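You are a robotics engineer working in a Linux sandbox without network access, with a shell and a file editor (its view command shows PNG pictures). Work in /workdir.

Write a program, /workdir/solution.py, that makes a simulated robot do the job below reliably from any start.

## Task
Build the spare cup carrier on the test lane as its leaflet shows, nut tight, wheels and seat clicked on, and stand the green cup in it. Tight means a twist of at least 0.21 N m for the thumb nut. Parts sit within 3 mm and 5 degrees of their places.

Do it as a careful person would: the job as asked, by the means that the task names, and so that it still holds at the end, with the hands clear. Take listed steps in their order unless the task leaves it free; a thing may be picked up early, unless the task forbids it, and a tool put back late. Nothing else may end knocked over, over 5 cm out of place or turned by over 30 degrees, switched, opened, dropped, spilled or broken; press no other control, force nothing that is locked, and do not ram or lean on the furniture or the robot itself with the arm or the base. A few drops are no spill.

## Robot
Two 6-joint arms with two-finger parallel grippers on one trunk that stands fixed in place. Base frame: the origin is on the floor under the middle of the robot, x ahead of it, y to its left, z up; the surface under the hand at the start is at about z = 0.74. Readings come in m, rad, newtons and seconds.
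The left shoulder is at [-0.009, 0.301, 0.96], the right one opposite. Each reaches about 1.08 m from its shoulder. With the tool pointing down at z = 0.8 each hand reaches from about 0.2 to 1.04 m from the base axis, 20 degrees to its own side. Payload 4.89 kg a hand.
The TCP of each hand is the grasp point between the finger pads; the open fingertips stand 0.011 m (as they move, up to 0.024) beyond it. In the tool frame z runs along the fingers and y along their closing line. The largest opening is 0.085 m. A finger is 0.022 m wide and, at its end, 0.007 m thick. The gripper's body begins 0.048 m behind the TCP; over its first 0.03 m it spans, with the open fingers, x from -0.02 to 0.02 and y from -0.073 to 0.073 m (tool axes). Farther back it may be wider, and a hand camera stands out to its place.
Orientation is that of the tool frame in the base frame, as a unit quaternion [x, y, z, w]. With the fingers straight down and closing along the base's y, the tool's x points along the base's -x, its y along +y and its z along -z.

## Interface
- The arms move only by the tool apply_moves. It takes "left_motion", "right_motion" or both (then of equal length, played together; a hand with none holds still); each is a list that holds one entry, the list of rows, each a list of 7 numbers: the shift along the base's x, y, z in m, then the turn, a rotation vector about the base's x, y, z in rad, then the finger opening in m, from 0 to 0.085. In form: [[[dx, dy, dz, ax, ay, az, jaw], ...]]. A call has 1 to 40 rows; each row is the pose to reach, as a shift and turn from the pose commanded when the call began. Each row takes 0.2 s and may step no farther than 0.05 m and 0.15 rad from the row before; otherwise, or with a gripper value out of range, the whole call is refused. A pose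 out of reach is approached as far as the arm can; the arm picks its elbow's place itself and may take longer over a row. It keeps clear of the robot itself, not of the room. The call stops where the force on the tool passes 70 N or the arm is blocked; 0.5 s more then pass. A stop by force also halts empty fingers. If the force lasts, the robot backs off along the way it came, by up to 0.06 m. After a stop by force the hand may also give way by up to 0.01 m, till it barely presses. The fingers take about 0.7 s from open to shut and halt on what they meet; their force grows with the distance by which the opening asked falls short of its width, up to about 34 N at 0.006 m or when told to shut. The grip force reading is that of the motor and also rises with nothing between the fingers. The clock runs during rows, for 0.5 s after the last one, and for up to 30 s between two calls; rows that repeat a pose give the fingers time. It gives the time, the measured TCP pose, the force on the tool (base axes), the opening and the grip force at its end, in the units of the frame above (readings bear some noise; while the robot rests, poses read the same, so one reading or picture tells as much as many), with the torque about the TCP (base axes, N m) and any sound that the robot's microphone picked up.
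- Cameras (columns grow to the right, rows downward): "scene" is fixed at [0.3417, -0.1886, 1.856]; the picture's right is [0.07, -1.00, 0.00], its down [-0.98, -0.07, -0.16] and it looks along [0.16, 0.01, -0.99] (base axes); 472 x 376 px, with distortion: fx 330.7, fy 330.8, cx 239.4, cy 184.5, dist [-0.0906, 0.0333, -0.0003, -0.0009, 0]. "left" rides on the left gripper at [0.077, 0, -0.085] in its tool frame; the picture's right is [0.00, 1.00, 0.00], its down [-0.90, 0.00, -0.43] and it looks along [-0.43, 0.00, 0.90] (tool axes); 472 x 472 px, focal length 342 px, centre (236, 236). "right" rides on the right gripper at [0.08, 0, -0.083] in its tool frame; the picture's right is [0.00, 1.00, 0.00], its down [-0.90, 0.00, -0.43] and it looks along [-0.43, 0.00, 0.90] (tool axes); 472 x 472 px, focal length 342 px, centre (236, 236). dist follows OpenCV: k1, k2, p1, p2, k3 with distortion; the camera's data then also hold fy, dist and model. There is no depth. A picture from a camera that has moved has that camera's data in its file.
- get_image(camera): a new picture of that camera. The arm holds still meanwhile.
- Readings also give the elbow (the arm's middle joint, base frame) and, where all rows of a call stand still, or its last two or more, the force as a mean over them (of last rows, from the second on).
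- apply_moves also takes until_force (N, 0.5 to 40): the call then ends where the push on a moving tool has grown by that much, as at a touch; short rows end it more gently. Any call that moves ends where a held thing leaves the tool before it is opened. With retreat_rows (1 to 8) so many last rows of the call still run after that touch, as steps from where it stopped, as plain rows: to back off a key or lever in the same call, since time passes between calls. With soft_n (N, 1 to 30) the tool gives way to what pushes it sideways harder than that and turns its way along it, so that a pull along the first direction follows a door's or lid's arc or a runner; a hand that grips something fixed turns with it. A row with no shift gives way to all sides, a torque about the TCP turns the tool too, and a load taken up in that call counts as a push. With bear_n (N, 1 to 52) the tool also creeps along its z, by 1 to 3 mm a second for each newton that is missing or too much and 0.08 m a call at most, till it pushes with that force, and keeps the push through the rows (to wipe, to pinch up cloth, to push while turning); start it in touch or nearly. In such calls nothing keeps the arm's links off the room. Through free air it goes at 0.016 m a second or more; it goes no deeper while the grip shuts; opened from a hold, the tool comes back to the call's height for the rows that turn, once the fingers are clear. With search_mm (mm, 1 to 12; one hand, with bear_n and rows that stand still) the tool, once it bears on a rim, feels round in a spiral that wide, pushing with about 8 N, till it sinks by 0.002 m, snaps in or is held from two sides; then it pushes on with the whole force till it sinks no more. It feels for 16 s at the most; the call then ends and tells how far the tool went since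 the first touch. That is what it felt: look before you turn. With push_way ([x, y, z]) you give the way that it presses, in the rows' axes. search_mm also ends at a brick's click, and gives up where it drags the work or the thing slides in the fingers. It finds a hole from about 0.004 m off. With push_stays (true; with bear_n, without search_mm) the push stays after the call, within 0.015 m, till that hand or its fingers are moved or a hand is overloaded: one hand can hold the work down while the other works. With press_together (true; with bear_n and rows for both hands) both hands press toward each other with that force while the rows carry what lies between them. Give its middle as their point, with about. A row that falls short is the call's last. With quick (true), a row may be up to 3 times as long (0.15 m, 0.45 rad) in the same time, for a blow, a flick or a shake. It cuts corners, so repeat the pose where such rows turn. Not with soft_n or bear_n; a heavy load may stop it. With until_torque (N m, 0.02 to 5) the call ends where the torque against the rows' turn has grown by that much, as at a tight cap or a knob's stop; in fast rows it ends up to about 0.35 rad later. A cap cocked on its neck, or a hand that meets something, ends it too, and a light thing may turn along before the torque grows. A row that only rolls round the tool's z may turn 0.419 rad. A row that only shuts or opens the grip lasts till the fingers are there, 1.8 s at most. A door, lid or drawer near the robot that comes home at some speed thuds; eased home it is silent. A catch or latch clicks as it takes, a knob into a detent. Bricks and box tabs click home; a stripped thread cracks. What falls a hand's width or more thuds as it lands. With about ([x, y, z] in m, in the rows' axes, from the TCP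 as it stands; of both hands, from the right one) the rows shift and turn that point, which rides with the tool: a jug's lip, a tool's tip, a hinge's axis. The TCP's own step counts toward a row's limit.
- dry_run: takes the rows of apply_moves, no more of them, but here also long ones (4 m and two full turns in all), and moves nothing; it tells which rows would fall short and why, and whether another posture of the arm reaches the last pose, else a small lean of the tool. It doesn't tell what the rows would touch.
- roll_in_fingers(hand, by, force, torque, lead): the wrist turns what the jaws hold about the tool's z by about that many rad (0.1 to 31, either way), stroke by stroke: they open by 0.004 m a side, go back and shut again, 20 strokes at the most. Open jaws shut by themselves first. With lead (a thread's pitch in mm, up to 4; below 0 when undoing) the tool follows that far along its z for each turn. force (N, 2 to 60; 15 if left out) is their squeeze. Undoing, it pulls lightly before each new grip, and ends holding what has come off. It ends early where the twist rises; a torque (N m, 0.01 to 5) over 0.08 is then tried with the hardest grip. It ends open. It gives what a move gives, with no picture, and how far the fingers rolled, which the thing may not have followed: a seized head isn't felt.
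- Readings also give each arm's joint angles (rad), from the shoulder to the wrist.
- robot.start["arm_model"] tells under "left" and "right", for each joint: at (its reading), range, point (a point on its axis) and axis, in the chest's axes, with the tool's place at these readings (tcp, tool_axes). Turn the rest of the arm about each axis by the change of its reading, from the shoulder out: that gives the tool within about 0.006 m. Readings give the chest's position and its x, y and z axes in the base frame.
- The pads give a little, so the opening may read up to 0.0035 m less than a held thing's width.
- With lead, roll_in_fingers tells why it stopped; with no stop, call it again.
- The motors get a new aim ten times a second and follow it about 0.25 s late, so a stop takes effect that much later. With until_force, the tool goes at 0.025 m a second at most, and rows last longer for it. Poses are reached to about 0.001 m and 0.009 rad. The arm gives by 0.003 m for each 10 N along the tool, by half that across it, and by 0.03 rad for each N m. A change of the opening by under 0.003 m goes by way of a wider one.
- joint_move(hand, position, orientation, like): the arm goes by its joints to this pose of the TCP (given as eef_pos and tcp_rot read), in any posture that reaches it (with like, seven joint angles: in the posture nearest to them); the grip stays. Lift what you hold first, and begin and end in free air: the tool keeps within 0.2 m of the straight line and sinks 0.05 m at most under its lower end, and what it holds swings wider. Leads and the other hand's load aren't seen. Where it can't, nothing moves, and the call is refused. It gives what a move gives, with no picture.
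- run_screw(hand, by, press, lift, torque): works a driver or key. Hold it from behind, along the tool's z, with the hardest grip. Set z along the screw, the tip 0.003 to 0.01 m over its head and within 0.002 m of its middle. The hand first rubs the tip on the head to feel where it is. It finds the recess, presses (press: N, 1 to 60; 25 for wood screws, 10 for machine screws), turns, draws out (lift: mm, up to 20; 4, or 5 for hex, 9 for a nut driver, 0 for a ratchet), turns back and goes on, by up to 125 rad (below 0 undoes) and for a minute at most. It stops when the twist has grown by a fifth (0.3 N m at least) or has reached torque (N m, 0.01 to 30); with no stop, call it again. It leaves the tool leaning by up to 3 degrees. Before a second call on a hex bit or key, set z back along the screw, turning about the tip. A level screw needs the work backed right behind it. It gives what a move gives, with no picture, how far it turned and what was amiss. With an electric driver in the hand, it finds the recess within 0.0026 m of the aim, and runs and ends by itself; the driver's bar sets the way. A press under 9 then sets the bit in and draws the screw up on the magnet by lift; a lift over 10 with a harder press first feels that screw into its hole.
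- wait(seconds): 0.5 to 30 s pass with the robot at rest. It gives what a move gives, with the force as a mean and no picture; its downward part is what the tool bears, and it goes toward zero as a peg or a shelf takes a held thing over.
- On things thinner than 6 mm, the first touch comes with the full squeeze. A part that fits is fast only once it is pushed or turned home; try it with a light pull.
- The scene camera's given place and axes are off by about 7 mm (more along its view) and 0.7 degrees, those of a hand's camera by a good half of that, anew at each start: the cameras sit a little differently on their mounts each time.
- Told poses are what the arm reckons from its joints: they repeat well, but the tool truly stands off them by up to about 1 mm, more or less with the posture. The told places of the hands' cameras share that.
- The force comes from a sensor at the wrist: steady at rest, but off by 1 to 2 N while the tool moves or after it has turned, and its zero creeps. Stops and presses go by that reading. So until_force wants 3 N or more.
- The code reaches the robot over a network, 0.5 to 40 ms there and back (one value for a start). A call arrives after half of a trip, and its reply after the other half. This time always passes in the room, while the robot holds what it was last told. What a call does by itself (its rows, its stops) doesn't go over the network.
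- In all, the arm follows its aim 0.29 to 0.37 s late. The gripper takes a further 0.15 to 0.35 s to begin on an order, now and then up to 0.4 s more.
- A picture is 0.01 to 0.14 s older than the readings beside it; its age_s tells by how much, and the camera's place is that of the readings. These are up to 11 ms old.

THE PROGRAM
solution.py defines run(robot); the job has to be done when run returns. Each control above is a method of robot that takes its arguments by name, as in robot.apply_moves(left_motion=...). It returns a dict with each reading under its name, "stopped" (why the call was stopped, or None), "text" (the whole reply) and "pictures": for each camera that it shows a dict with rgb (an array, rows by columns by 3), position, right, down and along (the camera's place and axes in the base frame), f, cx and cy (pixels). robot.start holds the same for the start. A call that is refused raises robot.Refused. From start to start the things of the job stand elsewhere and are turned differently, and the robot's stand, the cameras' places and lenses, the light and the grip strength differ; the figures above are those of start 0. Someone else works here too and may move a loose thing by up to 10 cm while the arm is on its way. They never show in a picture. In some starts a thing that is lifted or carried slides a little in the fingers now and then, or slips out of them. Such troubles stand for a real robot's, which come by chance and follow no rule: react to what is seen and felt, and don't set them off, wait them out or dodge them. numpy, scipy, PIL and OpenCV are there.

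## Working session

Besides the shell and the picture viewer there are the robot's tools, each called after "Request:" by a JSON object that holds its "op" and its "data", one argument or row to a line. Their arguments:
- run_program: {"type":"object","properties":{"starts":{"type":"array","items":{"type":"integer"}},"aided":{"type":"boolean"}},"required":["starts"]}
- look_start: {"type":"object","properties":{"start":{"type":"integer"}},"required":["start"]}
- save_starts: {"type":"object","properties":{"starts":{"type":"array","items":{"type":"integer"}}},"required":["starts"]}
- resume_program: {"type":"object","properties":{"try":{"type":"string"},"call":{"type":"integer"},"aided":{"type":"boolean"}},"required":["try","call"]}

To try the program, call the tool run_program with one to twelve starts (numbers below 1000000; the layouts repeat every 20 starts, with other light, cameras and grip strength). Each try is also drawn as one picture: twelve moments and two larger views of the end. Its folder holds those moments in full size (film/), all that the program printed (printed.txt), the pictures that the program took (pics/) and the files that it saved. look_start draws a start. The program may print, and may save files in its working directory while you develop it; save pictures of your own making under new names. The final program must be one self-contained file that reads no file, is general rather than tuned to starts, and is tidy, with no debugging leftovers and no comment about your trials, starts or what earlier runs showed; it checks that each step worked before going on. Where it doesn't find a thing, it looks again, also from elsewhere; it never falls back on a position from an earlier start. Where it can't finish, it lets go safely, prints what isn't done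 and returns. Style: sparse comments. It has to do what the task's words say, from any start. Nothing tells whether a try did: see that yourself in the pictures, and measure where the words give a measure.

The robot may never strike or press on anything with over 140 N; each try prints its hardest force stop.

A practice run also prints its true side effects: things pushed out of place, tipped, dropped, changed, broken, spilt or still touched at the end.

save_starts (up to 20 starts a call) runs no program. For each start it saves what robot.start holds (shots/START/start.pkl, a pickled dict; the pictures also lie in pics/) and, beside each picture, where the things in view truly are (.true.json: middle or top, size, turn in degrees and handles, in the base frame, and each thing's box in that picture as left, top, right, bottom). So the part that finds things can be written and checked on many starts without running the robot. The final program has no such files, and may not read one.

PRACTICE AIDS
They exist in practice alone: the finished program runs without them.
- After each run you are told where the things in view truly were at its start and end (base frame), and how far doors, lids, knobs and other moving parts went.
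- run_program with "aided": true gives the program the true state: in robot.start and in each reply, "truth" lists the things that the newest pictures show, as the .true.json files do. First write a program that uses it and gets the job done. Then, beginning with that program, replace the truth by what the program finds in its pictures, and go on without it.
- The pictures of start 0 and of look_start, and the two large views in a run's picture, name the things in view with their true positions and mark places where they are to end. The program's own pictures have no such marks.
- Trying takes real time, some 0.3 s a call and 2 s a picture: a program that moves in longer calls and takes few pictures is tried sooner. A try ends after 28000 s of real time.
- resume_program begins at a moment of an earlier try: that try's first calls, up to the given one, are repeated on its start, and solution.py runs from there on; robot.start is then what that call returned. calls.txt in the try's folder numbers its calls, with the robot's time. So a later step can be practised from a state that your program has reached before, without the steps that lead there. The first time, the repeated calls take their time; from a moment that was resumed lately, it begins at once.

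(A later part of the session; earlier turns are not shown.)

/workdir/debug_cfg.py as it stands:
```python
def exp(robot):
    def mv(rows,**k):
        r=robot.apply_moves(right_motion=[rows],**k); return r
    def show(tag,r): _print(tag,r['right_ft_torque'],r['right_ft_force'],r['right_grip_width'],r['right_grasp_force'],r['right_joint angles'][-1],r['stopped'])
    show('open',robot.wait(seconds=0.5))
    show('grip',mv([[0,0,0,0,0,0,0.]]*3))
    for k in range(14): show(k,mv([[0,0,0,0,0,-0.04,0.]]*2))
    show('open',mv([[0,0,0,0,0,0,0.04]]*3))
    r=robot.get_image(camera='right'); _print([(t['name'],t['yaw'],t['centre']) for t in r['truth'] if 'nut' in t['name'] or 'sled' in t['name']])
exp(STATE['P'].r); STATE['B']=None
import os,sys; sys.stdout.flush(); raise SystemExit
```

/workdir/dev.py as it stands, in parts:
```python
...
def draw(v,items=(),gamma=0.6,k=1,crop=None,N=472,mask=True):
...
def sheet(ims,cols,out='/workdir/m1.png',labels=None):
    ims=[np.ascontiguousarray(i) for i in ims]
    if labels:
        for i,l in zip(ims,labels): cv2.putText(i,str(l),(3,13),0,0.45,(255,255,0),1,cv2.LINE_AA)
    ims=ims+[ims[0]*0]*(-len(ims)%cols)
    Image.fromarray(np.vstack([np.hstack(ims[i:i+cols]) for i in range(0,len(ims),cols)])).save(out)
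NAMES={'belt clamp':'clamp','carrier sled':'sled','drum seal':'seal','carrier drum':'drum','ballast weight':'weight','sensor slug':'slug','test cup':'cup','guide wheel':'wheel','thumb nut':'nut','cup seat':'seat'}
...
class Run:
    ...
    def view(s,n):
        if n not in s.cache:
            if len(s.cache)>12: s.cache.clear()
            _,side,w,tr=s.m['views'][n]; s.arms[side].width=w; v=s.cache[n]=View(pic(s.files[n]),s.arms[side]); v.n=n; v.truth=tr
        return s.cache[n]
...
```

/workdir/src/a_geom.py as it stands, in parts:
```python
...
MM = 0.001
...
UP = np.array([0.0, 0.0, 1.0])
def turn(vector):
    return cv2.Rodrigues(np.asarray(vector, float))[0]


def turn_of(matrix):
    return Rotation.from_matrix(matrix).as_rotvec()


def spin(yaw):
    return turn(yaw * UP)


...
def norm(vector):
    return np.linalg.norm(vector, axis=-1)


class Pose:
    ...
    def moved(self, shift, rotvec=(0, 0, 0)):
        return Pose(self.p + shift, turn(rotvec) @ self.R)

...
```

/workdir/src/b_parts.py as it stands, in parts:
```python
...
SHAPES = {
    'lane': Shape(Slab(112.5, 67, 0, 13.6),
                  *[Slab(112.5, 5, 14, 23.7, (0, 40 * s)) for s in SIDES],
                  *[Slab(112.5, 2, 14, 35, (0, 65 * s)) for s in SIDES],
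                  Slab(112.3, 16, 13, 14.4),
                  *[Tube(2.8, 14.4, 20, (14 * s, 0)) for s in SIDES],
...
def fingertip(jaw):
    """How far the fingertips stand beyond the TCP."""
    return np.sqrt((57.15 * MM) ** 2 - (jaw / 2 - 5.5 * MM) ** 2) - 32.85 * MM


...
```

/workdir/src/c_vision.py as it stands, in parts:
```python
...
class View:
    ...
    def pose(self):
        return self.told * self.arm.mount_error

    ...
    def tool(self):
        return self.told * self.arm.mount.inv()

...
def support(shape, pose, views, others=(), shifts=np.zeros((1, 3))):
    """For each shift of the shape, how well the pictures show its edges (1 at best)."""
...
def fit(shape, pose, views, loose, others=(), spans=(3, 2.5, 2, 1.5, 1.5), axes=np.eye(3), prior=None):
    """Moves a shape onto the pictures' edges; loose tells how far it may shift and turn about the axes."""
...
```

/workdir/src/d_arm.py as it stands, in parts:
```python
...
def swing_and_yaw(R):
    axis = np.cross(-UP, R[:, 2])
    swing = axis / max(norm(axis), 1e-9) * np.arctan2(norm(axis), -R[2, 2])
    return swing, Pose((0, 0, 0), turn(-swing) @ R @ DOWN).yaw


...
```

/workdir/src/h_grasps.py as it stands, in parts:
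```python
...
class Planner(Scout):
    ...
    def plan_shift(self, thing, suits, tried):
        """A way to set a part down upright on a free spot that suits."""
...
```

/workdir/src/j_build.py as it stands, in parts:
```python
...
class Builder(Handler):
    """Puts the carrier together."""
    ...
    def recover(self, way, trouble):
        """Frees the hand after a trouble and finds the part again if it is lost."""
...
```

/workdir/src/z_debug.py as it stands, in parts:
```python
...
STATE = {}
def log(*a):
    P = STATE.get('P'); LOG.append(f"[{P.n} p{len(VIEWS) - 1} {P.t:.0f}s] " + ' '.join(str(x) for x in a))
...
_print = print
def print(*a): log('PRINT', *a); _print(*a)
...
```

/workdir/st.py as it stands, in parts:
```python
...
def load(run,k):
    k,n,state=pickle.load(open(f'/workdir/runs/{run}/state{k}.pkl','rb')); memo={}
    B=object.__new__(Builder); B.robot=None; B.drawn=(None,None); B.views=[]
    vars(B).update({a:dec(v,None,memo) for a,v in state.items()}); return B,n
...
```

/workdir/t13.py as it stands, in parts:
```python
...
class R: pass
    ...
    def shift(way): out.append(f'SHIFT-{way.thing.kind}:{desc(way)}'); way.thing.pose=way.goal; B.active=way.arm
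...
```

View /workdir/m1.png

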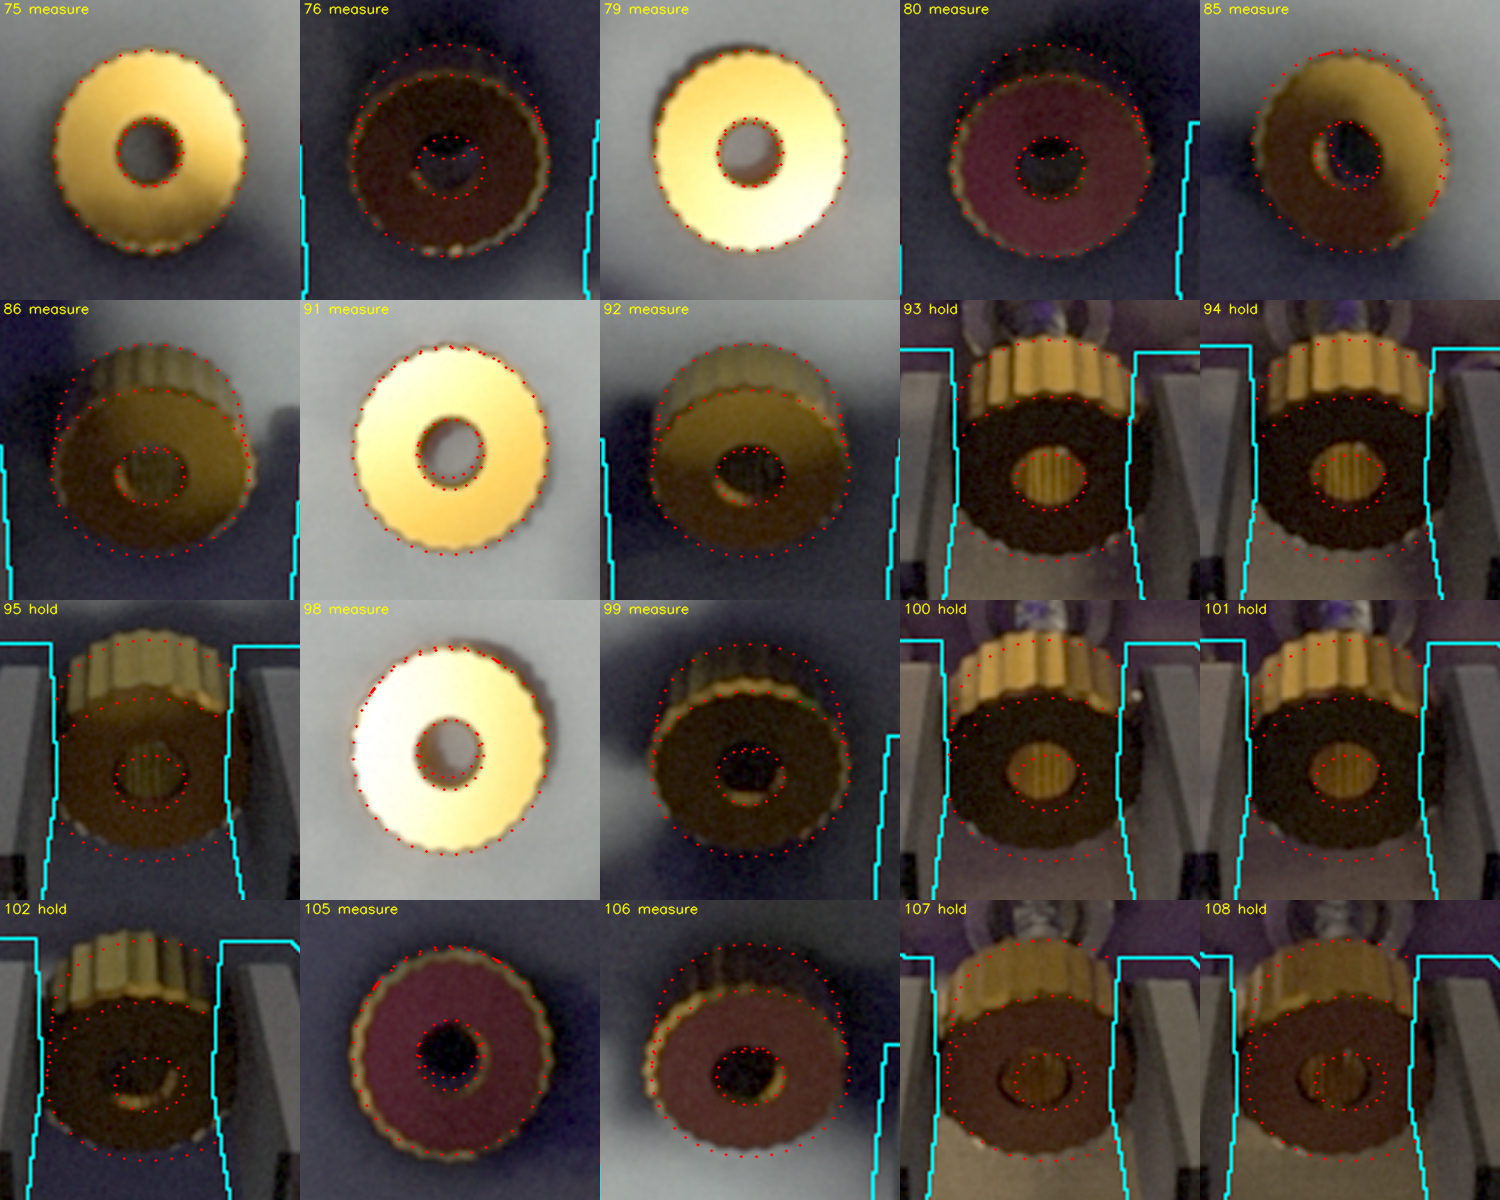

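```bash
cd /workdir; cat > t24.py <<'E'
from dev import *
R=Run('runs/020_start21')
for tag,kind,ns,p,oth in R.recs:
    if kind=='nut':
        n=ns[-1]; v=R.view(n); T=[t for t in v.truth or [] if 'nut' in t['name']]
        f=fit(SHAPES['nut'],p,[v],[.003,.003,1e-5,1e-4,1e-4,.01],spans=(8,6,4,3,2,2))[0]
        print(n,tag,(p.p*1000).round(1),'solo',(f.p*1000).round(1)[:2],T and (T[0]['centre'],T[0]['yaw'],T[0]['tilt'],T[0]['size']),round(np.degrees(swing_and_yaw(v.tool.R)[1])))
E
python3 t24.py | head -32; grep -n "NAMES.get\|def true_off" src/z_debug.py | head -3
```

```text
75 measure [ 661.6 -499.7  740. ] solo [ 661.6 -499.7] ([0.663, -0.499, 0.747], -59.0, 0, [0.028, 0.028, 0.014]) 38
76 measure [ 661.5 -499.6  740. ] solo [ 661.1 -499.8] ([0.663, -0.499, 0.747], -59.0, 0, [0.028, 0.028, 0.014]) 38
79 measure [ 661.  -500.2  740. ] solo [ 661.  -500.2] ([0.662, -0.499, 0.747], -74.0, 0, [0.028, 0.028, 0.014]) 97
80 measure [ 660.9 -500.3  740. ] solo [ 660.9 -500.3] ([0.662, -0.499, 0.747], -74.0, 0, [0.028, 0.028, 0.014]) 97
85 measure [ 698.  -476.5  740. ] solo [ 698.  -476.6] ([0.699, -0.475, 0.747], -67.0, 0, [0.028, 0.028, 0.014]) -23
86 measure [ 697.9 -476.7  740. ] solo [ 697.2 -476.5] ([0.699, -0.475, 0.747], -67.0, 0, [0.028, 0.028, 0.014]) -23
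91 measure [ 711.5 -407.9  740. ] solo [ 711.5 -407.9] ([0.712, -0.407, 0.747], 48.0, 180, [0.028, 0.028, 0.014]) -82
92 measure [ 711.3 -407.9  740. ] solo [ 710.9 -407.3] ([0.712, -0.407, 0.747], 48.0, 180, [0.028, 0.028, 0.014]) -82
93 hold [ 681.7 -139.7  824.1] solo [ 681.1 -139. ] ([0.683, -0.139, 0.831], 79.0, 180, [0.028, 0.028, 0.014]) -53
94 hold [ 681.1 -139.6  824.6] solo [ 679.9 -138.4] ([0.682, -0.139, 0.832], 79.0, 179, [0.028, 0.028, 0.014]) -53
95 hold [ 711.2 -408.2  760.4] solo [ 710.7 -406.5] ([0.712, -0.407, 0.767], 49.0, 179, [0.028, 0.028, 0.014]) -82
98 measure [ 711.1 -408.3  740. ] solo [ 711.1 -408.2] ([0.712, -0.407, 0.747], 49.0, 180, [0.028, 0.028, 0.014]) -142
99 measure [ 711.2 -408.3  740. ] solo [ 712.  -408.1] ([0.712, -0.407, 0.747], 49.0, 180, [0.028, 0.028, 0.014]) -142
100 hold [ 681.3 -140.2  825.2] solo [ 681.1 -138.1] ([0.682, -0.138, 0.832], 79.0, 180, [0.028, 0.028, 0.014]) -113
101 hold [ 680.5 -140.   824.8] solo [ 680.6 -137.9] ([0.681, -0.138, 0.832], 80.0, 179, [0.028, 0.028, 0.014]) -112
102 hold [ 711.4 -408.1  759.7] solo [ 711.5 -406.4] ([0.712, -0.405, 0.767], 51.0, 179, [0.028, 0.028, 0.014]) -142
105 measure [ 711.3 -406.8  740. ] solo [ 711.2 -406.8] ([0.712, -0.405, 0.747], 51.0, 180, [0.028, 0.028, 0.014]) 135
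106 measure [ 711.4 -406.8  740. ] solo [ 712.4 -407.2] ([0.712, -0.405, 0.747], 51.0, 180, [0.028, 0.028, 0.014]) 135
107 hold [ 680.8 -142.7  825. ] solo [ 682.2 -141.7] ([0.682, -0.14, 0.832], 67.0, 180, [0.028, 0.028, 0.014]) 150
108 hold [ 681.5 -142.   824.4] solo [ 682.9 -141. ] ([0.683, -0.139, 0.832], 67.0, 180, [0.028, 0.028, 0.014]) 150
109 hold [ 711.2 -407.9  760. ] solo [ 712.3 -406.8] ([0.713, -0.405, 0.767], 52.0, 180, [0.028, 0.028, 0.014]) 135
112 measure [ 711.7 -406.4  740. ] solo [ 711.7 -406.5] ([0.713, -0.405, 0.747], 52.0, 180, [0.028, 0.028, 0.014]) 37
113 measure [ 711.8 -406.5  740. ] solo [ 711.6 -406.7] ([0.713, -0.405, 0.747], 52.0, 180, [0.028, 0.028, 0.014]) 37
114 hold [ 680.8 -141.2  824.4] solo [ 680.7 -142.2] ([0.683, -0.14, 0.831], 75.0, 180, [0.028, 0.028, 0.014]) 60
115 hold [ 681.5 -141.6  824.7] solo [ 681.5 -142.2] ([0.683, -0.14, 0.832], 74.0, 180, [0.028, 0.028, 0.014]) 60
116 hold [ 711.4 -408.3  760.3] solo [ 711.4 -408.9] ([0.713, -0.407, 0.767], 52.0, 179, [0.028, 0.028, 0.014]) 37
119 measure [ 712.1 -408.   740. ] solo [ 712. -408.] ([0.713, -0.407, 0.747], 52.0, 180, [0.028, 0.028, 0.014]) -30
120 measure [ 712.  -407.9  740. ] solo [ 710.8 -408.2] ([0.713, -0.407, 0.747], 52.0, 180, [0.028, 0.028, 0.014]) -30
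121 hold [ 680.6 -139.5  825.2] solo [ 680.4 -139.5] ([0.682, -0.139, 0.832], 76.0, 180, [0.028, 0.028, 0.014]) -1
122 hold [ 681.  -140.4  824.6] solo [ 680.9 -140.7] ([0.683, -0.14, 0.832], 76.0, 180, [0.028, 0.028, 0.014]) 0
123 hold [ 711.  -408.4  760.1] solo [ 709.2 -407.7] ([0.712, -0.407, 0.766], 46.0, 180, [0.028, 0.028, 0.014]) -30
126 measure [ 710.8 -409.2  740. ] solo [ 710.8 -409.2] [] -157
29:        kind = NAMES.get(t['name']); c = np.array(t['centre'])
108:def true_off(arm):
109:    th = arm.load; T = [t for t in arm.robot.last.get('truth') or [] if th and NAMES.get(t['name']) == th.kind]
```

```bash
cd /workdir; cat > debug_cfg.py <<'E'
STATE['resume']='/workdir/runs/020_start21/state8.pkl'
def install(B,step):
    for kind in ['slug','weight','nut']*5:
        th=next(t for t in B.things if t.kind==kind and not t.fixed)
        way=B.plan_shift(th,lambda s: norm(s.p-th.pose.p)>0.07,[])
        if not way: log('no way',kind); continue
        try: B.shift(way)
        except Trouble as t: print(t); B.recover(way,t)
    raise SystemExit
Builder.install=install
E
```

```text
(no output)
```

Request:
{"op": "resume_program", "data": {
  "try": "020_start21",
  "call": 220,
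  "aided": true
}}

```text
start 21: the program ran to its end; ended at 648 s after 159 calls; force stops 0; side effects: none; picture: runs/023_start21/film.png
truly, at the start (base frame, m): belt clamp middle [0.422, -0.422, 0.761], turned -164.0 degrees; carrier sled middle [0.63, 0.077, 0.761], turned 51.0 degrees; drum seal middle [0.808, -0.09, 0.752], turned -88.0 degrees; carrier drum middle [0.868, 0.167, 0.759], turned 1.0 degrees; ballast weight middle [0.583, -0.361, 0.751], turned -28.0 degrees; sensor slug middle [0.588, -0.538, 0.753], turned -20.0 degrees; ballast weight middle [0.981, -0.436, 0.751], turned 115.0 degrees; sensor slug middle [0.52, -0.337, 0.753], turned -76.0 degrees; test cup middle [0.885, -0.435, 0.793], turned -99.0 degrees; guide wheel middle [0.525, -0.148, 0.747], turned -72.0 degrees; guide wheel middle [0.765, -0.406, 0.747], turned -107.0 degrees; guide wheel middle [0.606, -0.295, 0.747], turned -139.0 degrees; guide wheel middle [0.836, -0.541, 0.747], turned -165.0 degrees; thumb nut middle [0.663, -0.499, 0.747], turned -59.0 degrees; cup seat middle [0.822, -0.245, 0.754], turned 90.0 degrees
truly, at the end (base frame, m): belt clamp middle [0.682, -0.14, 0.775], turned -89.0 degrees; carrier sled middle [0.682, -0.139, 0.785], turned 91.0 degrees; carrier drum middle [0.682, -0.139, 0.795], turned -89.0 degrees; ballast weight middle [0.582, -0.36, 0.751], turned -23.0 degrees; ballast weight middle [0.981, -0.436, 0.751], turned 115.0 degrees; sensor slug middle [0.573, -0.11, 0.753], turned -54.0 degrees; test cup middle [0.885, -0.435, 0.793], turned -99.0 degrees; guide wheel middle [0.731, -0.078, 0.779], turned -71.0 degrees; guide wheel middle [0.631, -0.08, 0.779], turned -77.0 degrees; guide wheel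 middle [0.633, -0.2, 0.779], turned -130.0 degrees; guide wheel middle [0.733, -0.198, 0.779], turned -165.0 degrees; thumb nut middle [0.723, -0.32, 0.747], turned -45.0 degrees; cup seat middle [0.822, -0.245, 0.754], turned 90.0 degrees; seal rest middle [0.809, -0.091, 0.745], turned -86.0 degrees; carrier leaflet middle [0.994, -0.14, 0.873], turned -90.0 degrees; orange valve cap middle [0.612, 0.37, 0.756], turned 90.0 degrees
the right arm did not get through (stopped in row 4 (right hand): the held thing left the tool; the commanded pose is now the measured one)
the right arm did not get through (stopped in row 7 (right hand): the held thing left the tool; the commanded pose is now the measured one)
calls 379 sim 648 cpu 56 MB 240
```

```bash
cd /workdir; grep "pick\|hold\|PRINT\|FOUND\|TRUTH\|no way" runs/023_start21/log.txt | sed 's/  */ /g' | cut -c1-130
```

```text
[220 p-1 0s] pick slug left lean 0 cost 0.00 [ 518. -338. 740.]
[230 p2 390s] hold slug 0.43 d [ 0. -0.06 0. ] rot [ 0.05 -0.44 0. ] w 13.9/13.9 true [-0.4 0.6 -0.5] tilt 0
[234 p2 398s] pick weight right lean 0 cost 0.00 [ 581. -362. 740.]
[245 p4 417s] PRINT the right arm did not get through (stopped in row 4 (right hand): the held thing left the tool; the commanded 
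[249 p5 421s] TRUTH weight [ 582. -360. 751.] tilt 0 off [-398.4 77.5 0. ] in tool [ 626. -361. 932.]
[251 p6 425s] FOUND weight [ 581. -361. 751.] tilt 0 cpu 21
[251 p6 425s] pick nut right lean 10 cost 0.32 [ 661. -500. 740.]
[260 p8 459s] PRINT the right arm did not get through (stopped in row 7 (right hand): the held thing left the tool; the commanded 
[263 p9 461s] TRUTH nut unknown [ 648. -461. 747.] tilt 0 off in tool [ 696. -381. 931.]
[265 p10 465s] FOUND nut [ 647. -463. 747.] tilt 0 cpu 21
[265 p10 465s] pick slug right lean 0 cost 0.00 [ 571. -291. 740.]
[276 p13 500s] TRUTH slug held [ 572. -199. 770.] tilt 0 off [ 0.9 1.2 -3.2] in tool [-1. 1.1 3.2]
[276 p13 500s] hold slug 0.21 d [0.02 0.84 4.82] rot [ 0.07 -0.26 -0. ] w 13.9/13.9 true [-1.1 0.2 -1.6] tilt 0
[280 p13 507s] no way weight
[280 p13 507s] pick nut right lean 0 cost 0.00 [ 647. -463. 740.]
[290 p16 520s] hold nut 0.50 d [0.03 1.29 0. ] rot [ 0.59 -0.06 -0. ] w 27.1/27.1 true [-1. 1.3 0.1] tilt 0
[294 p16 527s] pick slug right lean 0 cost 0.00 [ 571. -201. 740.]
[304 p19 539s] hold slug 0.13 d [ 0. 0.32 -0. ] rot [ 0.06 -0.26 0. ] w 13.9/13.9 true [-1.4 1.5 -0.1] tilt 1
[308 p19 546s] no way weight
[308 p19 546s] pick nut right lean 0 cost 0.00 [ 661. -381. 740.]
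[318 p22 560s] hold nut 0.57 d [ 0.02 1.19 -0. ] rot [ 0.56 0.16 -0. ] w 27.1/27.1 true [-1.6 0.8 0.3] tilt 0
[322 p22 567s] pick slug right lean 0 cost 0.00 [ 571. -111. 740.]
[332 p25 580s] hold slug 0.28 d [0.02 0.9 0. ] rot [ 0.27 -0.35 -0. ] w 13.9/13.9 true [-1.8 0.9 0.4] tilt 1
[336 p25 586s] no way weight
[336 p25 586s] pick nut right lean 0 cost 0.00 [ 721. -321. 740.]
[346 p28 601s] hold nut 0.54 d [0.04 1.25 0. ] rot [ 0.49 -0.23 -0. ] w 26.9/26.9 true [-0.1 1.1 -0.5] tilt 0
[350 p28 608s] pick slug right lean 0 cost 0.00 [ 571. -201. 740.]
[361 p31 621s] hold slug 0.20 d [ 0.01 0.8 -0. ] rot [-0.11 0.02 -0. ] w 13.9/13.9 true [-2.2 1.1 -0.3] tilt 1
[365 p31 627s] no way weight
[365 p31 627s] pick nut right lean 0 cost 0.00 [ 661. -381. 740.]
[375 p34 642s] hold nut 0.58 d [0.01 1.2 0. ] rot [0.58 0.19 0. ] w 27.1/27.1 true [-1.4 0.7 -0.3] tilt 1
```

```bash
cd /workdir; cat > t25.py <<'E'
from dev import *
import multiprocessing
cv2.setNumThreads(1)
def hyps(shape,view,held):
    axes=spin(swing_and_yaw(view.tool.R)[1]); grip=view.tool([0,0,fingertip(view.jaw)-5*MM])
    def fitted(asides,across,drops,turns,loose):
        shifts=np.array(list(itertools.product(asides,across,drops)))*MM@axes.T
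        swung=[Pose(grip,turn(a*axes[:,1]))*held.moved(-grip) for a in np.radians(turns)]
        sc=np.array([support(shape,p,[view],shifts=shifts) for p in swung])
        w,s=np.unravel_index(sc.argmax(),sc.shape)
        p=fit(shape,swung[w].moved(shifts[s]),[view],loose,spans=(4,3,2,2,1.5),axes=axes)[0]
        return support(shape,p,[view])[0],(p.p-held.p)@axes/MM,np.degrees(turn_of(p.R@held.R.T))@axes
    T=[0.15*MM,0.7*MM,1.5*MM,.02,.02,.02]
    return axes,[fitted([0],np.arange(-2,2.1,.5),[0],[0],T),fitted([0],np.arange(-2,2.1,.5),np.arange(-12,-2.9,.6),[0],T),
      fitted(range(-8,9),(-1,0,1),range(-10,4),range(-20,21,4),[MM,.7*MM,MM,.03,.05,.02])]
def one(d):
    out=[]
    try: R=Run(d)
    except Exception: return out
    last=None
    for tag,kind,ns,p,oth in R.recs:
        if tag=='hold' and last!='hold' and oth:
            v=R.view(ns[0]); held=oth[0][1]; T=[t for t in v.truth or [] if NAMES.get(t['name'])==kind]
            axes,H=hyps(SHAPES[kind],v,held); tr=None
            if T:
                c=held(UP*T[0]['size'][2]/2); t=min(T,key=lambda t:norm(t['centre']-c)); tr=np.r_[(t['centre']-c)@axes/MM,t['tilt']]
            out.append((d[5:],ns[0],kind,H,tr,round(180-np.degrees(v.tool.tilt))))
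        last=tag
    return out
if __name__=='__main__':
    ds=[d for d in sorted(glob.glob('runs/01[5689]*')+glob.glob('runs/020*')) if glob.glob(d+'/meta.pkl')]
    with multiprocessing.Pool(2) as p: res=sum(p.map(one,ds,1),[])
    pickle.dump(res,open('holds.pkl','wb')); print(len(res))
E
time OMP_NUM_THREADS=1 python3 t25.py; cat > t26.py <<'E'
import pickle,numpy as np
np.set_printoptions(precision=1,suppress=True,linewidth=200)
res=pickle.load(open('holds.pkl','rb'))
for d,n,k,H,tr,lean in res:
    s=[h[0] for h in H]
    big=tr is not None and (np.abs(tr[:3]).max()>2.6 or 2<tr[3]<178)
    if max(s[1:])>s[0]+0.07 or big: print(d,n,k,lean,'|',' | '.join(f'{h[0]:.2f} {h[1]} {h[2][1]:.0f}' for h in H),'T',tr)
for k in set(r[2] for r in res):
    a=np.array([[r[3][0][0],*r[3][0][1],*r[3][0][2]] for r in res if r[2]==k]); print(k,len(a),'score min/med',a[:,0].min().round(2),np.median(a[:,0]).round(2),'mean',a[:,1:].mean(0),'sd',a[:,1:].std(0))
E
python3 t26.py | sed 's/  */ /g; s/\[ /[/g'
```

```text
146
018_start22 66 wheel 10 | 0.32 [-0. -0.1 -0.6] -1 | 0.45 [0. -0.3 -2.7] 0 | 0.45 [-0.7 -0.1 -2.2] 3 T [0.8 -0.1 -0.2 0. ]
018_start22 83 nut 20 | 0.67 [-0. -0.2 0.2] -0 | 0.67 [0. -0. -3.7] 1 | 0.78 [2.9 0.1 -1.8] -10 T [0.5 -0.7 0. 0. ]
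018_start22 118 slug 0 | 0.31 [-0. -0.1 -1. ] -0 | 0.52 [0. -0.5 -2.2] 0 | 0.51 [2.9 -0.1 -6.1] 0 T [0.7 -0.7 0.4 0. ]
018_start22 125 seat 0 | 0.39 [-0. -0.7 -0.6] -0 | 0.56 [-0.2 1.9 -2.9] -0 | 0.64 [-1.4 0. -0.4] 0 T [-0.5 0.3 0.1 0. ]
018_start22 130 cup 21 | 0.51 [-0.1 0.2 0.3] -0 | 0.40 [0. -1.7 -6.2] -0 | 0.72 [-1.8 1.2 2.1] -1 T [-1.7 0.9 0.8 1. ]
019_start20 31 clamp 10 | 0.56 [-0.1 0.5 -0.9] -1 | 0.66 [-0. 0.5 -2.9] -0 | 0.66 [-0.3 0.6 -2.5] 0 T [-1.3 -0.6 -0.7 0. ]
019_start20 38 sled 0 | 0.48 [0.1 -0.8 -0.5] 0 | 0.49 [-0.2 0.3 -2.3] -1 | 0.58 [-1. -0.9 -0.7] 0 T [-1.1 -1.9 -0.3 0. ]
019_start20 58 cup 7 | 0.52 [0.1 -0.8 0.8] -0 | 0.44 [0.1 -0.9 -1.5] -0 | 0.76 [-0.9 1.7 3.6] -1 T [0. 0.4 0.2 1. ]
019_start20 91 weight 0 | 0.53 [-0. 0.2 -0.4] 0 | 0.61 [0. 0. -1.9] 0 | 0.68 [1.3 -0. -4.1] 4 T [0.2 0. -0.1 0. ]
019_start20 112 slug 0 | 0.16 [-0. 1.7 -0.9] -0 | 0.60 [0. -0.7 -3. ] -0 | 0.62 [1.8 -0.7 -5. ] -1 T [-0. -2. -0.8 0. ]
019_start20 124 cup 7 | 0.54 [-0. -1.1 0.1] -0 | 0.47 [0.1 -1.2 -2. ] -0 | 0.73 [-1.4 1.8 3.2] -0 T [-0.6 0.1 0. 0. ]
019_start23 31 clamp 0 | 0.63 [-0. -0.3 -1.3] 1 | 0.73 [-0. -0.2 -2.8] -0 | 0.74 [-1.2 -0.2 -1.6] -0 T [-1.9 0.5 -0.2 0. ]
019_start23 45 wheel 0 | 0.32 [-0. -0.9 -1.1] 0 | 0.45 [0. -1.1 -2.6] 0 | 0.46 [0. -0.8 -2.4] -0 T [-0.6 -1.1 -0.1 0. ]
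019_start23 50 wheel 0 | 0.41 [0. -0.4 -0.6] 0 | 0.55 [0. -1.4 -1.8] 0 | 0.57 [3.3 -1.1 -5.2] -3 T [-0.2 -1.8 0. 0. ]
019_start23 60 wheel 30 | 0.53 [-0.1 -0.3 -0.9] -1 | 0.59 [-0. -0.5 -7.1] -0 | 0.62 [0.1 -0.8 -5. ] -3 T [-1.2 -0.6 -0. 0. ]
019_start25 38 sled 0 | 0.48 [0.4 -1.4 -0.1] -0 | 0.39 [0.2 -0.2 -2.3] -1 | 0.56 [0.8 -0.9 -1.3] 0 T [1.3 -0.7 -0.9 0. ]
019_start25 45 wheel 0 | 0.22 [-0. 1.3 -0.4] 0 | 0.58 [0. -1.1 -3. ] -0 | 0.57 [0.2 -1. -3.1] -0 T [-0.5 -1.5 -0. 0. ]
019_start26 38 sled 0 | 0.46 [-0.1 0.3 -0.2] -0 | 0.42 [-0. 2.1 -3.2] -1 | 0.55 [-1.1 0.1 -0.2] 0 T [-1. 1.5 -0.2 0. ]
019_start26 50 wheel 0 | 0.36 [-0. 1.3 -1.5] -0 | 0.51 [0. 0.5 -2.9] -0 | 0.51 [1. 0.8 -4. ] -1 T [-0.7 1.5 -0.1 0. ]
019_start26 60 wheel 10 | 0.41 [-0. 0.2 -0.2] -0 | 0.51 [0. 0.7 -2.1] 0 | 0.51 [0.4 0.2 -3.1] 4 T [1.2 1.5 0.3 0. ]
019_start29 31 clamp 20 | 0.56 [0.1 -1.3 1. ] -1 | 0.27 [-0. -2. -3.3] -0 | 0.66 [1.7 -0.8 -2.7] -0 T [1.3 -1.1 -0.6 0. ]
019_start29 55 wheel 0 | 0.36 [-0. -0.1 -0.4] -0 | 0.47 [0. -0.8 -2.1] 0 | 0.51 [1.5 -0.2 -4. ] 4 T [-0.2 -1.3 -0.4 0. ]
019_start29 60 wheel 0 | 0.32 [-0. 1. -0.8] 0 | 0.50 [0. -0.5 -2.3] 0 | 0.50 [-0.4 -0.9 -2.2] 5 T [-0.9 -0.7 -0. 0. ]
020_start21 50 wheel 0 | 0.41 [-0. 0.8 -0.4] -0 | 0.48 [0. 0.6 -1.9] 0 | 0.50 [1.8 0.9 -4. ] -0 T [1.3 1.9 0.1 0. ]
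020_start21 60 wheel 40 | 0.71 [-0. -0.8 0.1] -1 | 0.72 [-0. -0.8 -2.8] -0 | 0.67 [-1.5 -1. -2. ] 5 T [-1.1 -2.6 0.1 0. ]
020_start21 65 seal 10 | 0.17 [0. 1.1 -0. ] -1 | 0.21 [0. 0.2 -12.5] 0 | 0.60 [5.2 -1.1 -6.1] -3 T [6.5 -0.9 -1.9 4. ]
020_start21 72 drum 0 | 0.50 [0.2 -0.5 0.4] 1 | 0.33 [0.1 -0.6 -3.2] 0 | 0.64 [1.1 -0.1 -0.6] 0 T [1.4 0.6 0.1 0. ]
020_start21 135 nut 0 | 0.65 [0. 1.2 -1.5] 0 | 0.66 [0. 0.6 -1.6] 0 | 0.61 [-1.3 1.1 -0.4] 2 T [0.2 2.6 0.2 180. ]
020_start23 38 sled 0 | 0.36 [0.1 -1.1 0.1] -0 | 0.25 [0.3 0.5 -3. ] 0 | 0.54 [1.3 -1. -0.2] 0 T [1.1 -1.6 -0.3 0. ]
020_start23 60 wheel 30 | 0.56 [-0. 0.2 -0.8] -1 | 0.63 [-0. -0. -6.2] -0 | 0.62 [0.4 0. -2.1] -5 T [-1.8 -0.7 0.1 0. ]
020_start23 65 seal 10 | 0.30 [-0. 0.9 0.1] -0 | 0.32 [0. -1.1 -11.3] 1 | 0.59 [-2.4 -1. -9.5] 7 T [-2.3 -0.9 -0.1 0. ]
020_start23 86 weight 0 | 0.71 [0. -0.5 -0.3] 0 | 0.22 [0. 1.8 -2.4] 0 | 0.82 [2.4 -0.3 -3.4] 3 T [1.3 0.1 -0.2 0. ]
020_start23 118 seat 0 | 0.54 [-0.1 -0.8 0.1] -1 | 0.50 [-0.1 -0.6 -3.4] 1 | 0.67 [-1.2 -1.3 -0.1] 0 T [-0.3 -2.5 -0.5 0. ]
020_start23 123 cup 7 | 0.49 [-0. 0.2 -0.4] -0 | 0.47 [0. 0.9 -2.5] -0 | 0.58 [-1.1 -1.6 1.6] -0 T [-0.7 -4.1 0.7 0. ]
020_start24 29 cup 7 | 0.30 [-0. -1.4 0.5] -0 | 0.28 [0. -1.1 -2.6] -0 | 0.68 [1.5 2.2 -0.1] 0 T [1.8 2.7 0. 1. ]
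020_start26 38 sled 0 | 0.47 [0.1 0.4 -0.4] -0 | 0.46 [-0.1 1.5 -2.2] -1 | 0.55 [-1. 0.2 -0.4] 0 T [-1. 0.7 -0.5 0. ]
020_start26 50 wheel 0 | 0.39 [-0. 1.1 -0.5] -0 | 0.42 [0. -0.3 -2. ] 0 | 0.52 [1.2 0.8 -3. ] -0 T [0.9 1.1 -0.3 0. ]
020_start26 60 wheel 10 | 0.40 [0. 0.3 -0. ] 0 | 0.48 [0. 0.7 -1.7] 1 | 0.51 [1.1 0.2 -3. ] 0 T [1.3 0.8 -0.1 1. ]
020_start26 65 seal 10 | 0.55 [0.1 1.3 1.1] 0 | 0.46 [0.1 1.3 -2.5] 1 | 0.69 [1.2 1.1 -0.4] -1 T [2.2 0.4 -0.2 0. ]
020_start26 88 weight 10 | 0.65 [-0. -1. -1.3] 1 | 0.66 [-0. -0.5 -2.8] -0 | 0.77 [0.1 -0.7 -4.8] 4 T [-1. -0.6 -0.3 0. ]
020_start26 125 cup 12 | 0.56 [-0. -0.3 0.9] 0 | 0.48 [-0.1 -1.3 -2.3] -0 | 0.65 [-0.8 1.5 3.4] -0 T [1.1 1.5 0.6 0. ]
020_start27 65 seal 20 | 0.34 [0.1 -2. 0.3] -0 | 0.37 [0.1 -2.6 -10.1] 0 | 0.88 [2.7 -0.7 0.1] -0 T [2.9 -1.6 1. 0. ]
020_start27 130 cup 7 | 0.59 [0. 1.3 0.5] -0 | 0.46 [0.1 1.6 -1.9] -0 | 0.72 [-0.6 2.8 2.1] -0 T [0.2 2.8 -0.1 1. ]
020_start28 45 wheel 0 | 0.40 [-0. 0.8 -0.7] -0 | 0.46 [0. -0.2 -2. ] 0 | 0.51 [1.9 -0. -4.1] -0 T [1.1 0.9 -0.8 0. ]
020_start28 50 wheel 0 | 0.39 [-0. 1.6 -0.7] -0 | 0.51 [0. 0.3 -1.9] 0 | 0.54 [2.3 0.6 -4.3] -2 T [0.7 1.4 -0.3 0. ]
020_start28 72 drum 0 | 0.56 [0.3 -0.1 -0.3] 0 | 0.44 [0. -0. -2.8] 1 | 0.63 [0.8 -0.6 -1.1] -0 T [-0.5 0.7 0. 0. ]
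020_start28 107 slug 0 | 0.30 [-0. 1.2 -0.5] -0 | 0.44 [0. 0.4 -2. ] 1 | 0.44 [-2.1 -0.1 0.8] 1 T [0.5 2.2 0.4 0. ]
020_start28 119 cup 7 | 0.56 [-0.1 2.2 0.8] -0 | 0.45 [0.1 0.2 -2. ] 0 | 0.70 [-0.7 2.3 3.2] -0 T [1.8 2.4 0.4 1. ]
seat 6 score min/med 0.39 0.69 mean [-0.1 0.3 -0.5 0.4 -0.3 -0. ] sd [0.1 1.3 0.3 0.5 0.4 0. ]
seal 8 score min/med 0.17 0.57 mean [0.1 0. -0.3 -0. -0.4 -0. ] sd [0.1 1.2 0.7 0.7 0.5 0. ]
drum 7 score min/med 0.5 0.57 mean [0.2 0.1 -0.4 0.1 0.2 0. ] sd [0.1 0.3 0.4 0.2 0.2 0.2]
nut 15 score min/med 0.48 0.65 mean [-0. 0.1 -0.9 -0. -0. 0. ] sd [0. 0.8 0.7 0.3 0.2 0. ]
weight 12 score min/med 0.53 0.64 mean [-0. -0.1 -0.4 -0. 0.3 -0. ] sd [0. 0.5 0.4 0.3 0.5 0. ]
sled 13 score min/med 0.36 0.52 mean [0.2 -0.1 -0.2 0.1 0. -0. ] sd [0.2 0.8 0.2 0.1 0.2 0.1]
slug 12 score min/med 0.16 0.49 mean [-0. 0.3 -0.6 0.1 -0.3 0. ] sd [0. 0.7 0.3 0.1 0.2 0. ]
cup 8 score min/med 0.3 0.53 mean [-0. 0. 0.4 0.3 -0.1 -0. ] sd [0. 1.1 0.4 0.2 0.1 0. ]
wheel 52 score min/med 0.22 0.5 mean [-0. 0.2 -0.5 0. -0.2 -0. ] sd [0. 0.8 0.5 0.2 0.4 0. ]
clamp 13 score min/med 0.55 0.63 mean [0. -0. -0.9 -0.1 -0.1 0.1] sd [0. 0.7 0.8 0.2 0.4 0.4]
real	0m32.407s
user	0m55.128s
sys	0m1.389s
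```

```bash
cd /workdir; cat > t27.py <<'E'
from dev import *
ims=[];lab=[]
for d,n in (('019_start25',45),('019_start25',50),('019_start20',112),('019_start20',31),('019_start29',60),('019_start23',45),('018_start22',118),('019_start20',124)):
    R=Run('runs/'+d); r=[r for r in R.recs if r[0]=='hold' and r[2]==[n]][0]; v=R.view(n); sh=SHAPES[r[1]]
    ims.append(draw(v,[(sh,r[4][0][1])],crop=(sh,r[4][0][1]),N=350,gamma=0.5)); lab.append(f'{d} {n}')
sheet(ims,4,labels=lab)
E
python3 t27.py
```

```text
(no output)
```

View /workdir/m1.png

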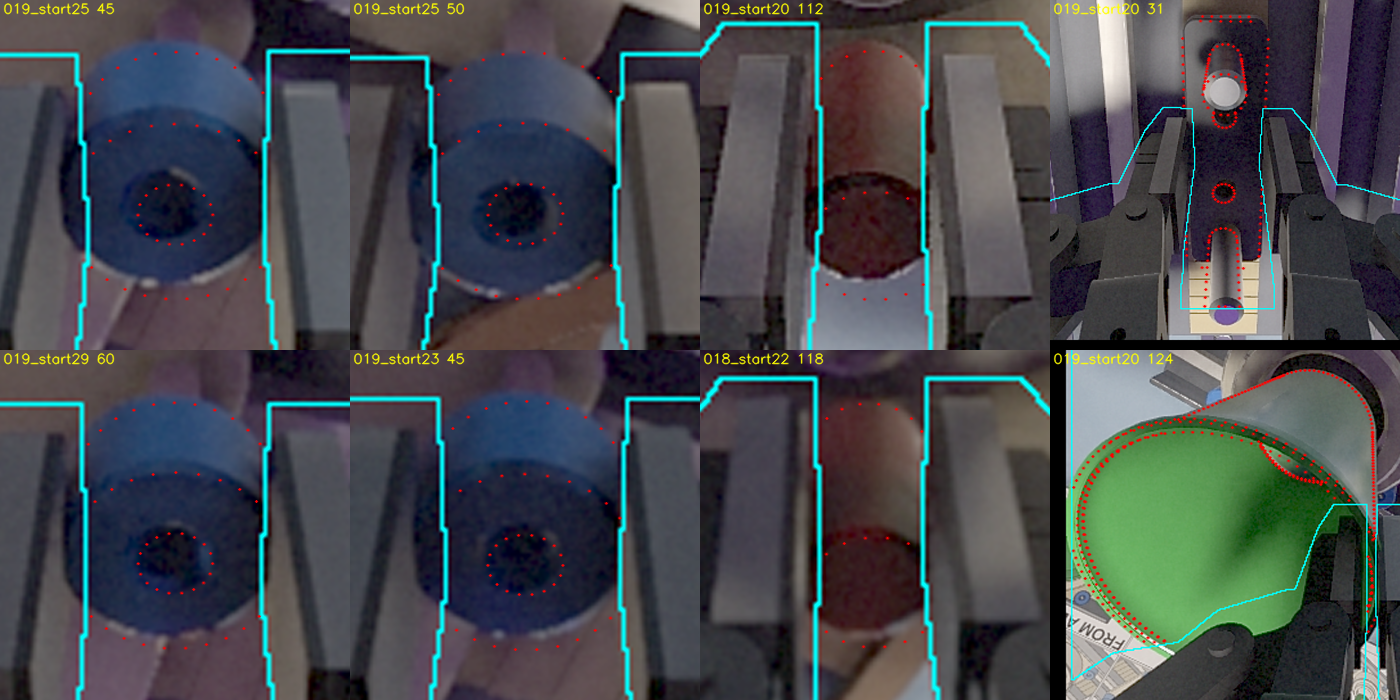

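```bash
cd /workdir; cat > debug_cfg.py <<'E'
def exp(robot):
    def mv(rows,**k):
        r=robot.apply_moves(right_motion=[rows],**k); return r
    def show(tag,r): _print(tag,r['right_ft_torque'],r['right_ft_force'],r['right_grip_width'],r['right_grasp_force'],r['right_joint angles'][-1],r['stopped'])
    show('open',robot.wait(seconds=0.5))
    show('grip',mv([[0,0,0,0,0,0,0.]]*3))
    for k in range(14): show(k,mv([[0,0,0,0,0,-0.04,0.]]*2))
    show('open',mv([[0,0,0,0,0,0,0.04]]*3))
    r=robot.get_image(camera='right'); _print([(t['name'],t['yaw'],t['centre']) for t in r['truth'] if 'nut' in t['name'] or 'sled' in t['name']])
exp(STATE['P'].r); raise SystemExit
E
```

```text
(no output)
```

Request:
{"op": "resume_program", "data": {
  "try": "020_start27",
  "call": 255,
  "aided": true
}}

```text
start 27: the program ran to its end; ended at 435 s after 18 calls; force stops 0; side effects: none; picture: runs/024_start27/film.png
truly, at the start (base frame, m): belt clamp middle [0.944, -0.385, 0.761], turned -170.0 degrees; carrier sled middle [0.705, 0.18, 0.761], turned -144.0 degrees; drum seal middle [0.874, -0.002, 0.752], turned -90.0 degrees; carrier drum middle [0.943, 0.259, 0.759], turned 177.0 degrees; ballast weight middle [0.842, -0.276, 0.751], turned -138.0 degrees; sensor slug middle [0.592, -0.131, 0.753], turned -22.0 degrees; ballast weight middle [0.666, -0.225, 0.751], turned 126.0 degrees; sensor slug middle [0.925, -0.325, 0.753], turned 73.0 degrees; test cup middle [0.889, -0.47, 0.793], turned -84.0 degrees; guide wheel middle [0.535, -0.13, 0.747], turned -123.0 degrees; guide wheel middle [0.51, -0.251, 0.747], turned 38.0 degrees; guide wheel middle [0.619, -0.317, 0.747], turned -70.0 degrees; guide wheel middle [0.666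, -0.3, 0.747], turned -85.0 degrees; thumb nut middle [0.674, -0.515, 0.747], turned 76.0 degrees; cup seat middle [0.867, -0.175, 0.754], turned 86.0 degrees; orange valve cap middle [0.662, 0.42, 0.756], turned 90.0 degrees
truly, at the end (base frame, m): belt clamp middle [0.732, -0.09, 0.775], turned -89.0 degrees; carrier sled middle [0.733, -0.09, 0.785], turned -89.0 degrees; carrier drum middle [0.733, -0.09, 0.795], turned 91.0 degrees; ballast weight middle [0.842, -0.276, 0.751], turned -138.0 degrees; sensor slug middle [0.592, -0.131, 0.753], turned -22.0 degrees; ballast weight middle [0.665, -0.225, 0.751], turned 126.0 degrees; test cup middle [0.889, -0.47, 0.793], turned -84.0 degrees; guide wheel middle [0.684, -0.15, 0.779], turned 46.0 degrees; guide wheel middle [0.782, -0.029, 0.779], turned -49.0 degrees; guide wheel middle [0.682, -0.03, 0.779], turned -62.0 degrees; thumb nut middle [0.692, -0.22, 0.754], turned 163.0 degrees; cup seat middle [0.867, -0.175, 0.754], turned 86.0 degrees; seal rest middle [0.873, -0.003, 0.745], turned -88.0 degrees; carrier leaflet middle [1.044, -0.09, 0.873], turned -90.0 degrees
open [0.03, 0.04, -0.02] [0.1, -0.1, 0.9] 0.0 15.0 0.016 None
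grip [0.04, 0.04, -0.02] [0.1, -0.2, 0.9] 0.0 15.3 0.016 None
0 [0.02, 0.0, 0.0] [-0.1, 0.0, 0.9] 0.0 13.2 0.052 None
1 [0.04, -0.1, 0.0] [-0.7, -0.2, 0.8] 0.0 15.4 0.094 None
2 [-0.01, 0.05, -0.01] [0.2, 0.1, 0.5] 0.0 11.7 0.136 None
3 [0.05, -0.06, 0.01] [-0.5, -0.2, 1.0] 0.0 14.8 0.175 None
4 [0.04, -0.06, -0.01] [-0.5, -0.3, 0.9] 0.0 15.3 0.216 None
5 [0.0, -0.04, 0.01] [-0.4, 0.0, 0.6] 0.0 15.3 0.255 None
6 [-0.04, -0.01, -0.01] [-0.1, 0.4, 0.3] 0.0 14.9 0.291 None
7 [-0.04, -0.03, -0.02] [-0.2, 0.4, 1.4] 0.0 14.7 0.333 None
8 [-0.07, -0.01, -0.01] [-0.1, 0.5, 1.3] 0.0 15.1 0.374 None
9 [-0.13, -0.03, -0.01] [-0.3, 0.9, 1.3] 0.0 15.6 0.414 None
10 [-0.12, 0.01, -0.01] [0.1, 0.8, 1.4] 0.0 15.2 0.452 None
11 [-0.07, 0.06, -0.03] [0.3, 0.5, 2.1] 0.0 14.8 0.49 None
12 [-0.15, 0.04, -0.02] [0.3, 1.1, 1.7] 0.0 15.4 0.534 None
13 [-0.13, 0.09, -0.04] [0.4, 0.9, 1.7] 0.0 15.5 0.571 None
open [-0.19, 0.01, -0.02] [-0.1, 1.4, 1.8] 0.04 0.0 0.571 None
[('carrier sled', -89.0, [0.733, -0.09, 0.785]), ('thumb nut', 163.0, [0.692, -0.22, 0.754])]
```

```bash
cd /workdir; paste <(sed -n 221,253p runs/020_start27/calls.txt) <(sed -n 221,253p runs/024_start27/calls.txt | cut -d' ' -f2)  <(sed -n 221,253p runs/021_start27/calls.txt| cut -d' ' -f2) <(sed -n 221,253p runs/022_start27/calls.txt| cut -d' ' -f2) | grep -v get_image | awk '{print $1,$2,$5,$6,$7}' | tr '\n' ';'; ls runs/024_start27/film runs/024_start27/pics
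```

```text
221 364.4 364.4 364.2 364.2;222 368.2 368.2 367.9 367.9;224 370.5 370.5 370.3 370.3;226 371.4 371.4 371.1 371.1;227 373.2 373.2 372.9 372.9;228 374.4 374.4 374.1 374.1;229 375.5 375.5 375.2 375.2;230 378.2 378.2 377.8 377.8;232 379.1 379.1 378.9 378.7;233 382.3 382.3 382.1 382.1;234 383.5 383.5 383.3 383.5;235 384.6 384.6 384.4 384.6;236 388.4 388.4 388.2 388.3;238 389.7 389.7 389.4 389.7;240 393.1 393.1 392.9 393.2;242 395.4 395.4 395.3 395.6;244 396.2 396.2 396.2 396.5;245 398.0 398.0 397.9 398.3;246 399.4 399.4 399.3 399.6;247 400.5 400.5 400.4 400.7;248 404.1 404.1 404.0 404.1;250 404.9 405.0 404.9 405.1;251 408.6 409.0 408.6 408.9;252 473.9 411.1 473.9 411.0;253 535.5 413.2 535.5 413.0;runs/024_start27/film:
00_359s.png
01_359s.png
02_378s.png
03_378s.png
04_378s.png
05_399s.png
06_399s.png
07_420s.png
08_420s.png
09_420s.png
10_435s.png
11_435s.png

runs/024_start27/pics:
310_right.json
310_right.png
```

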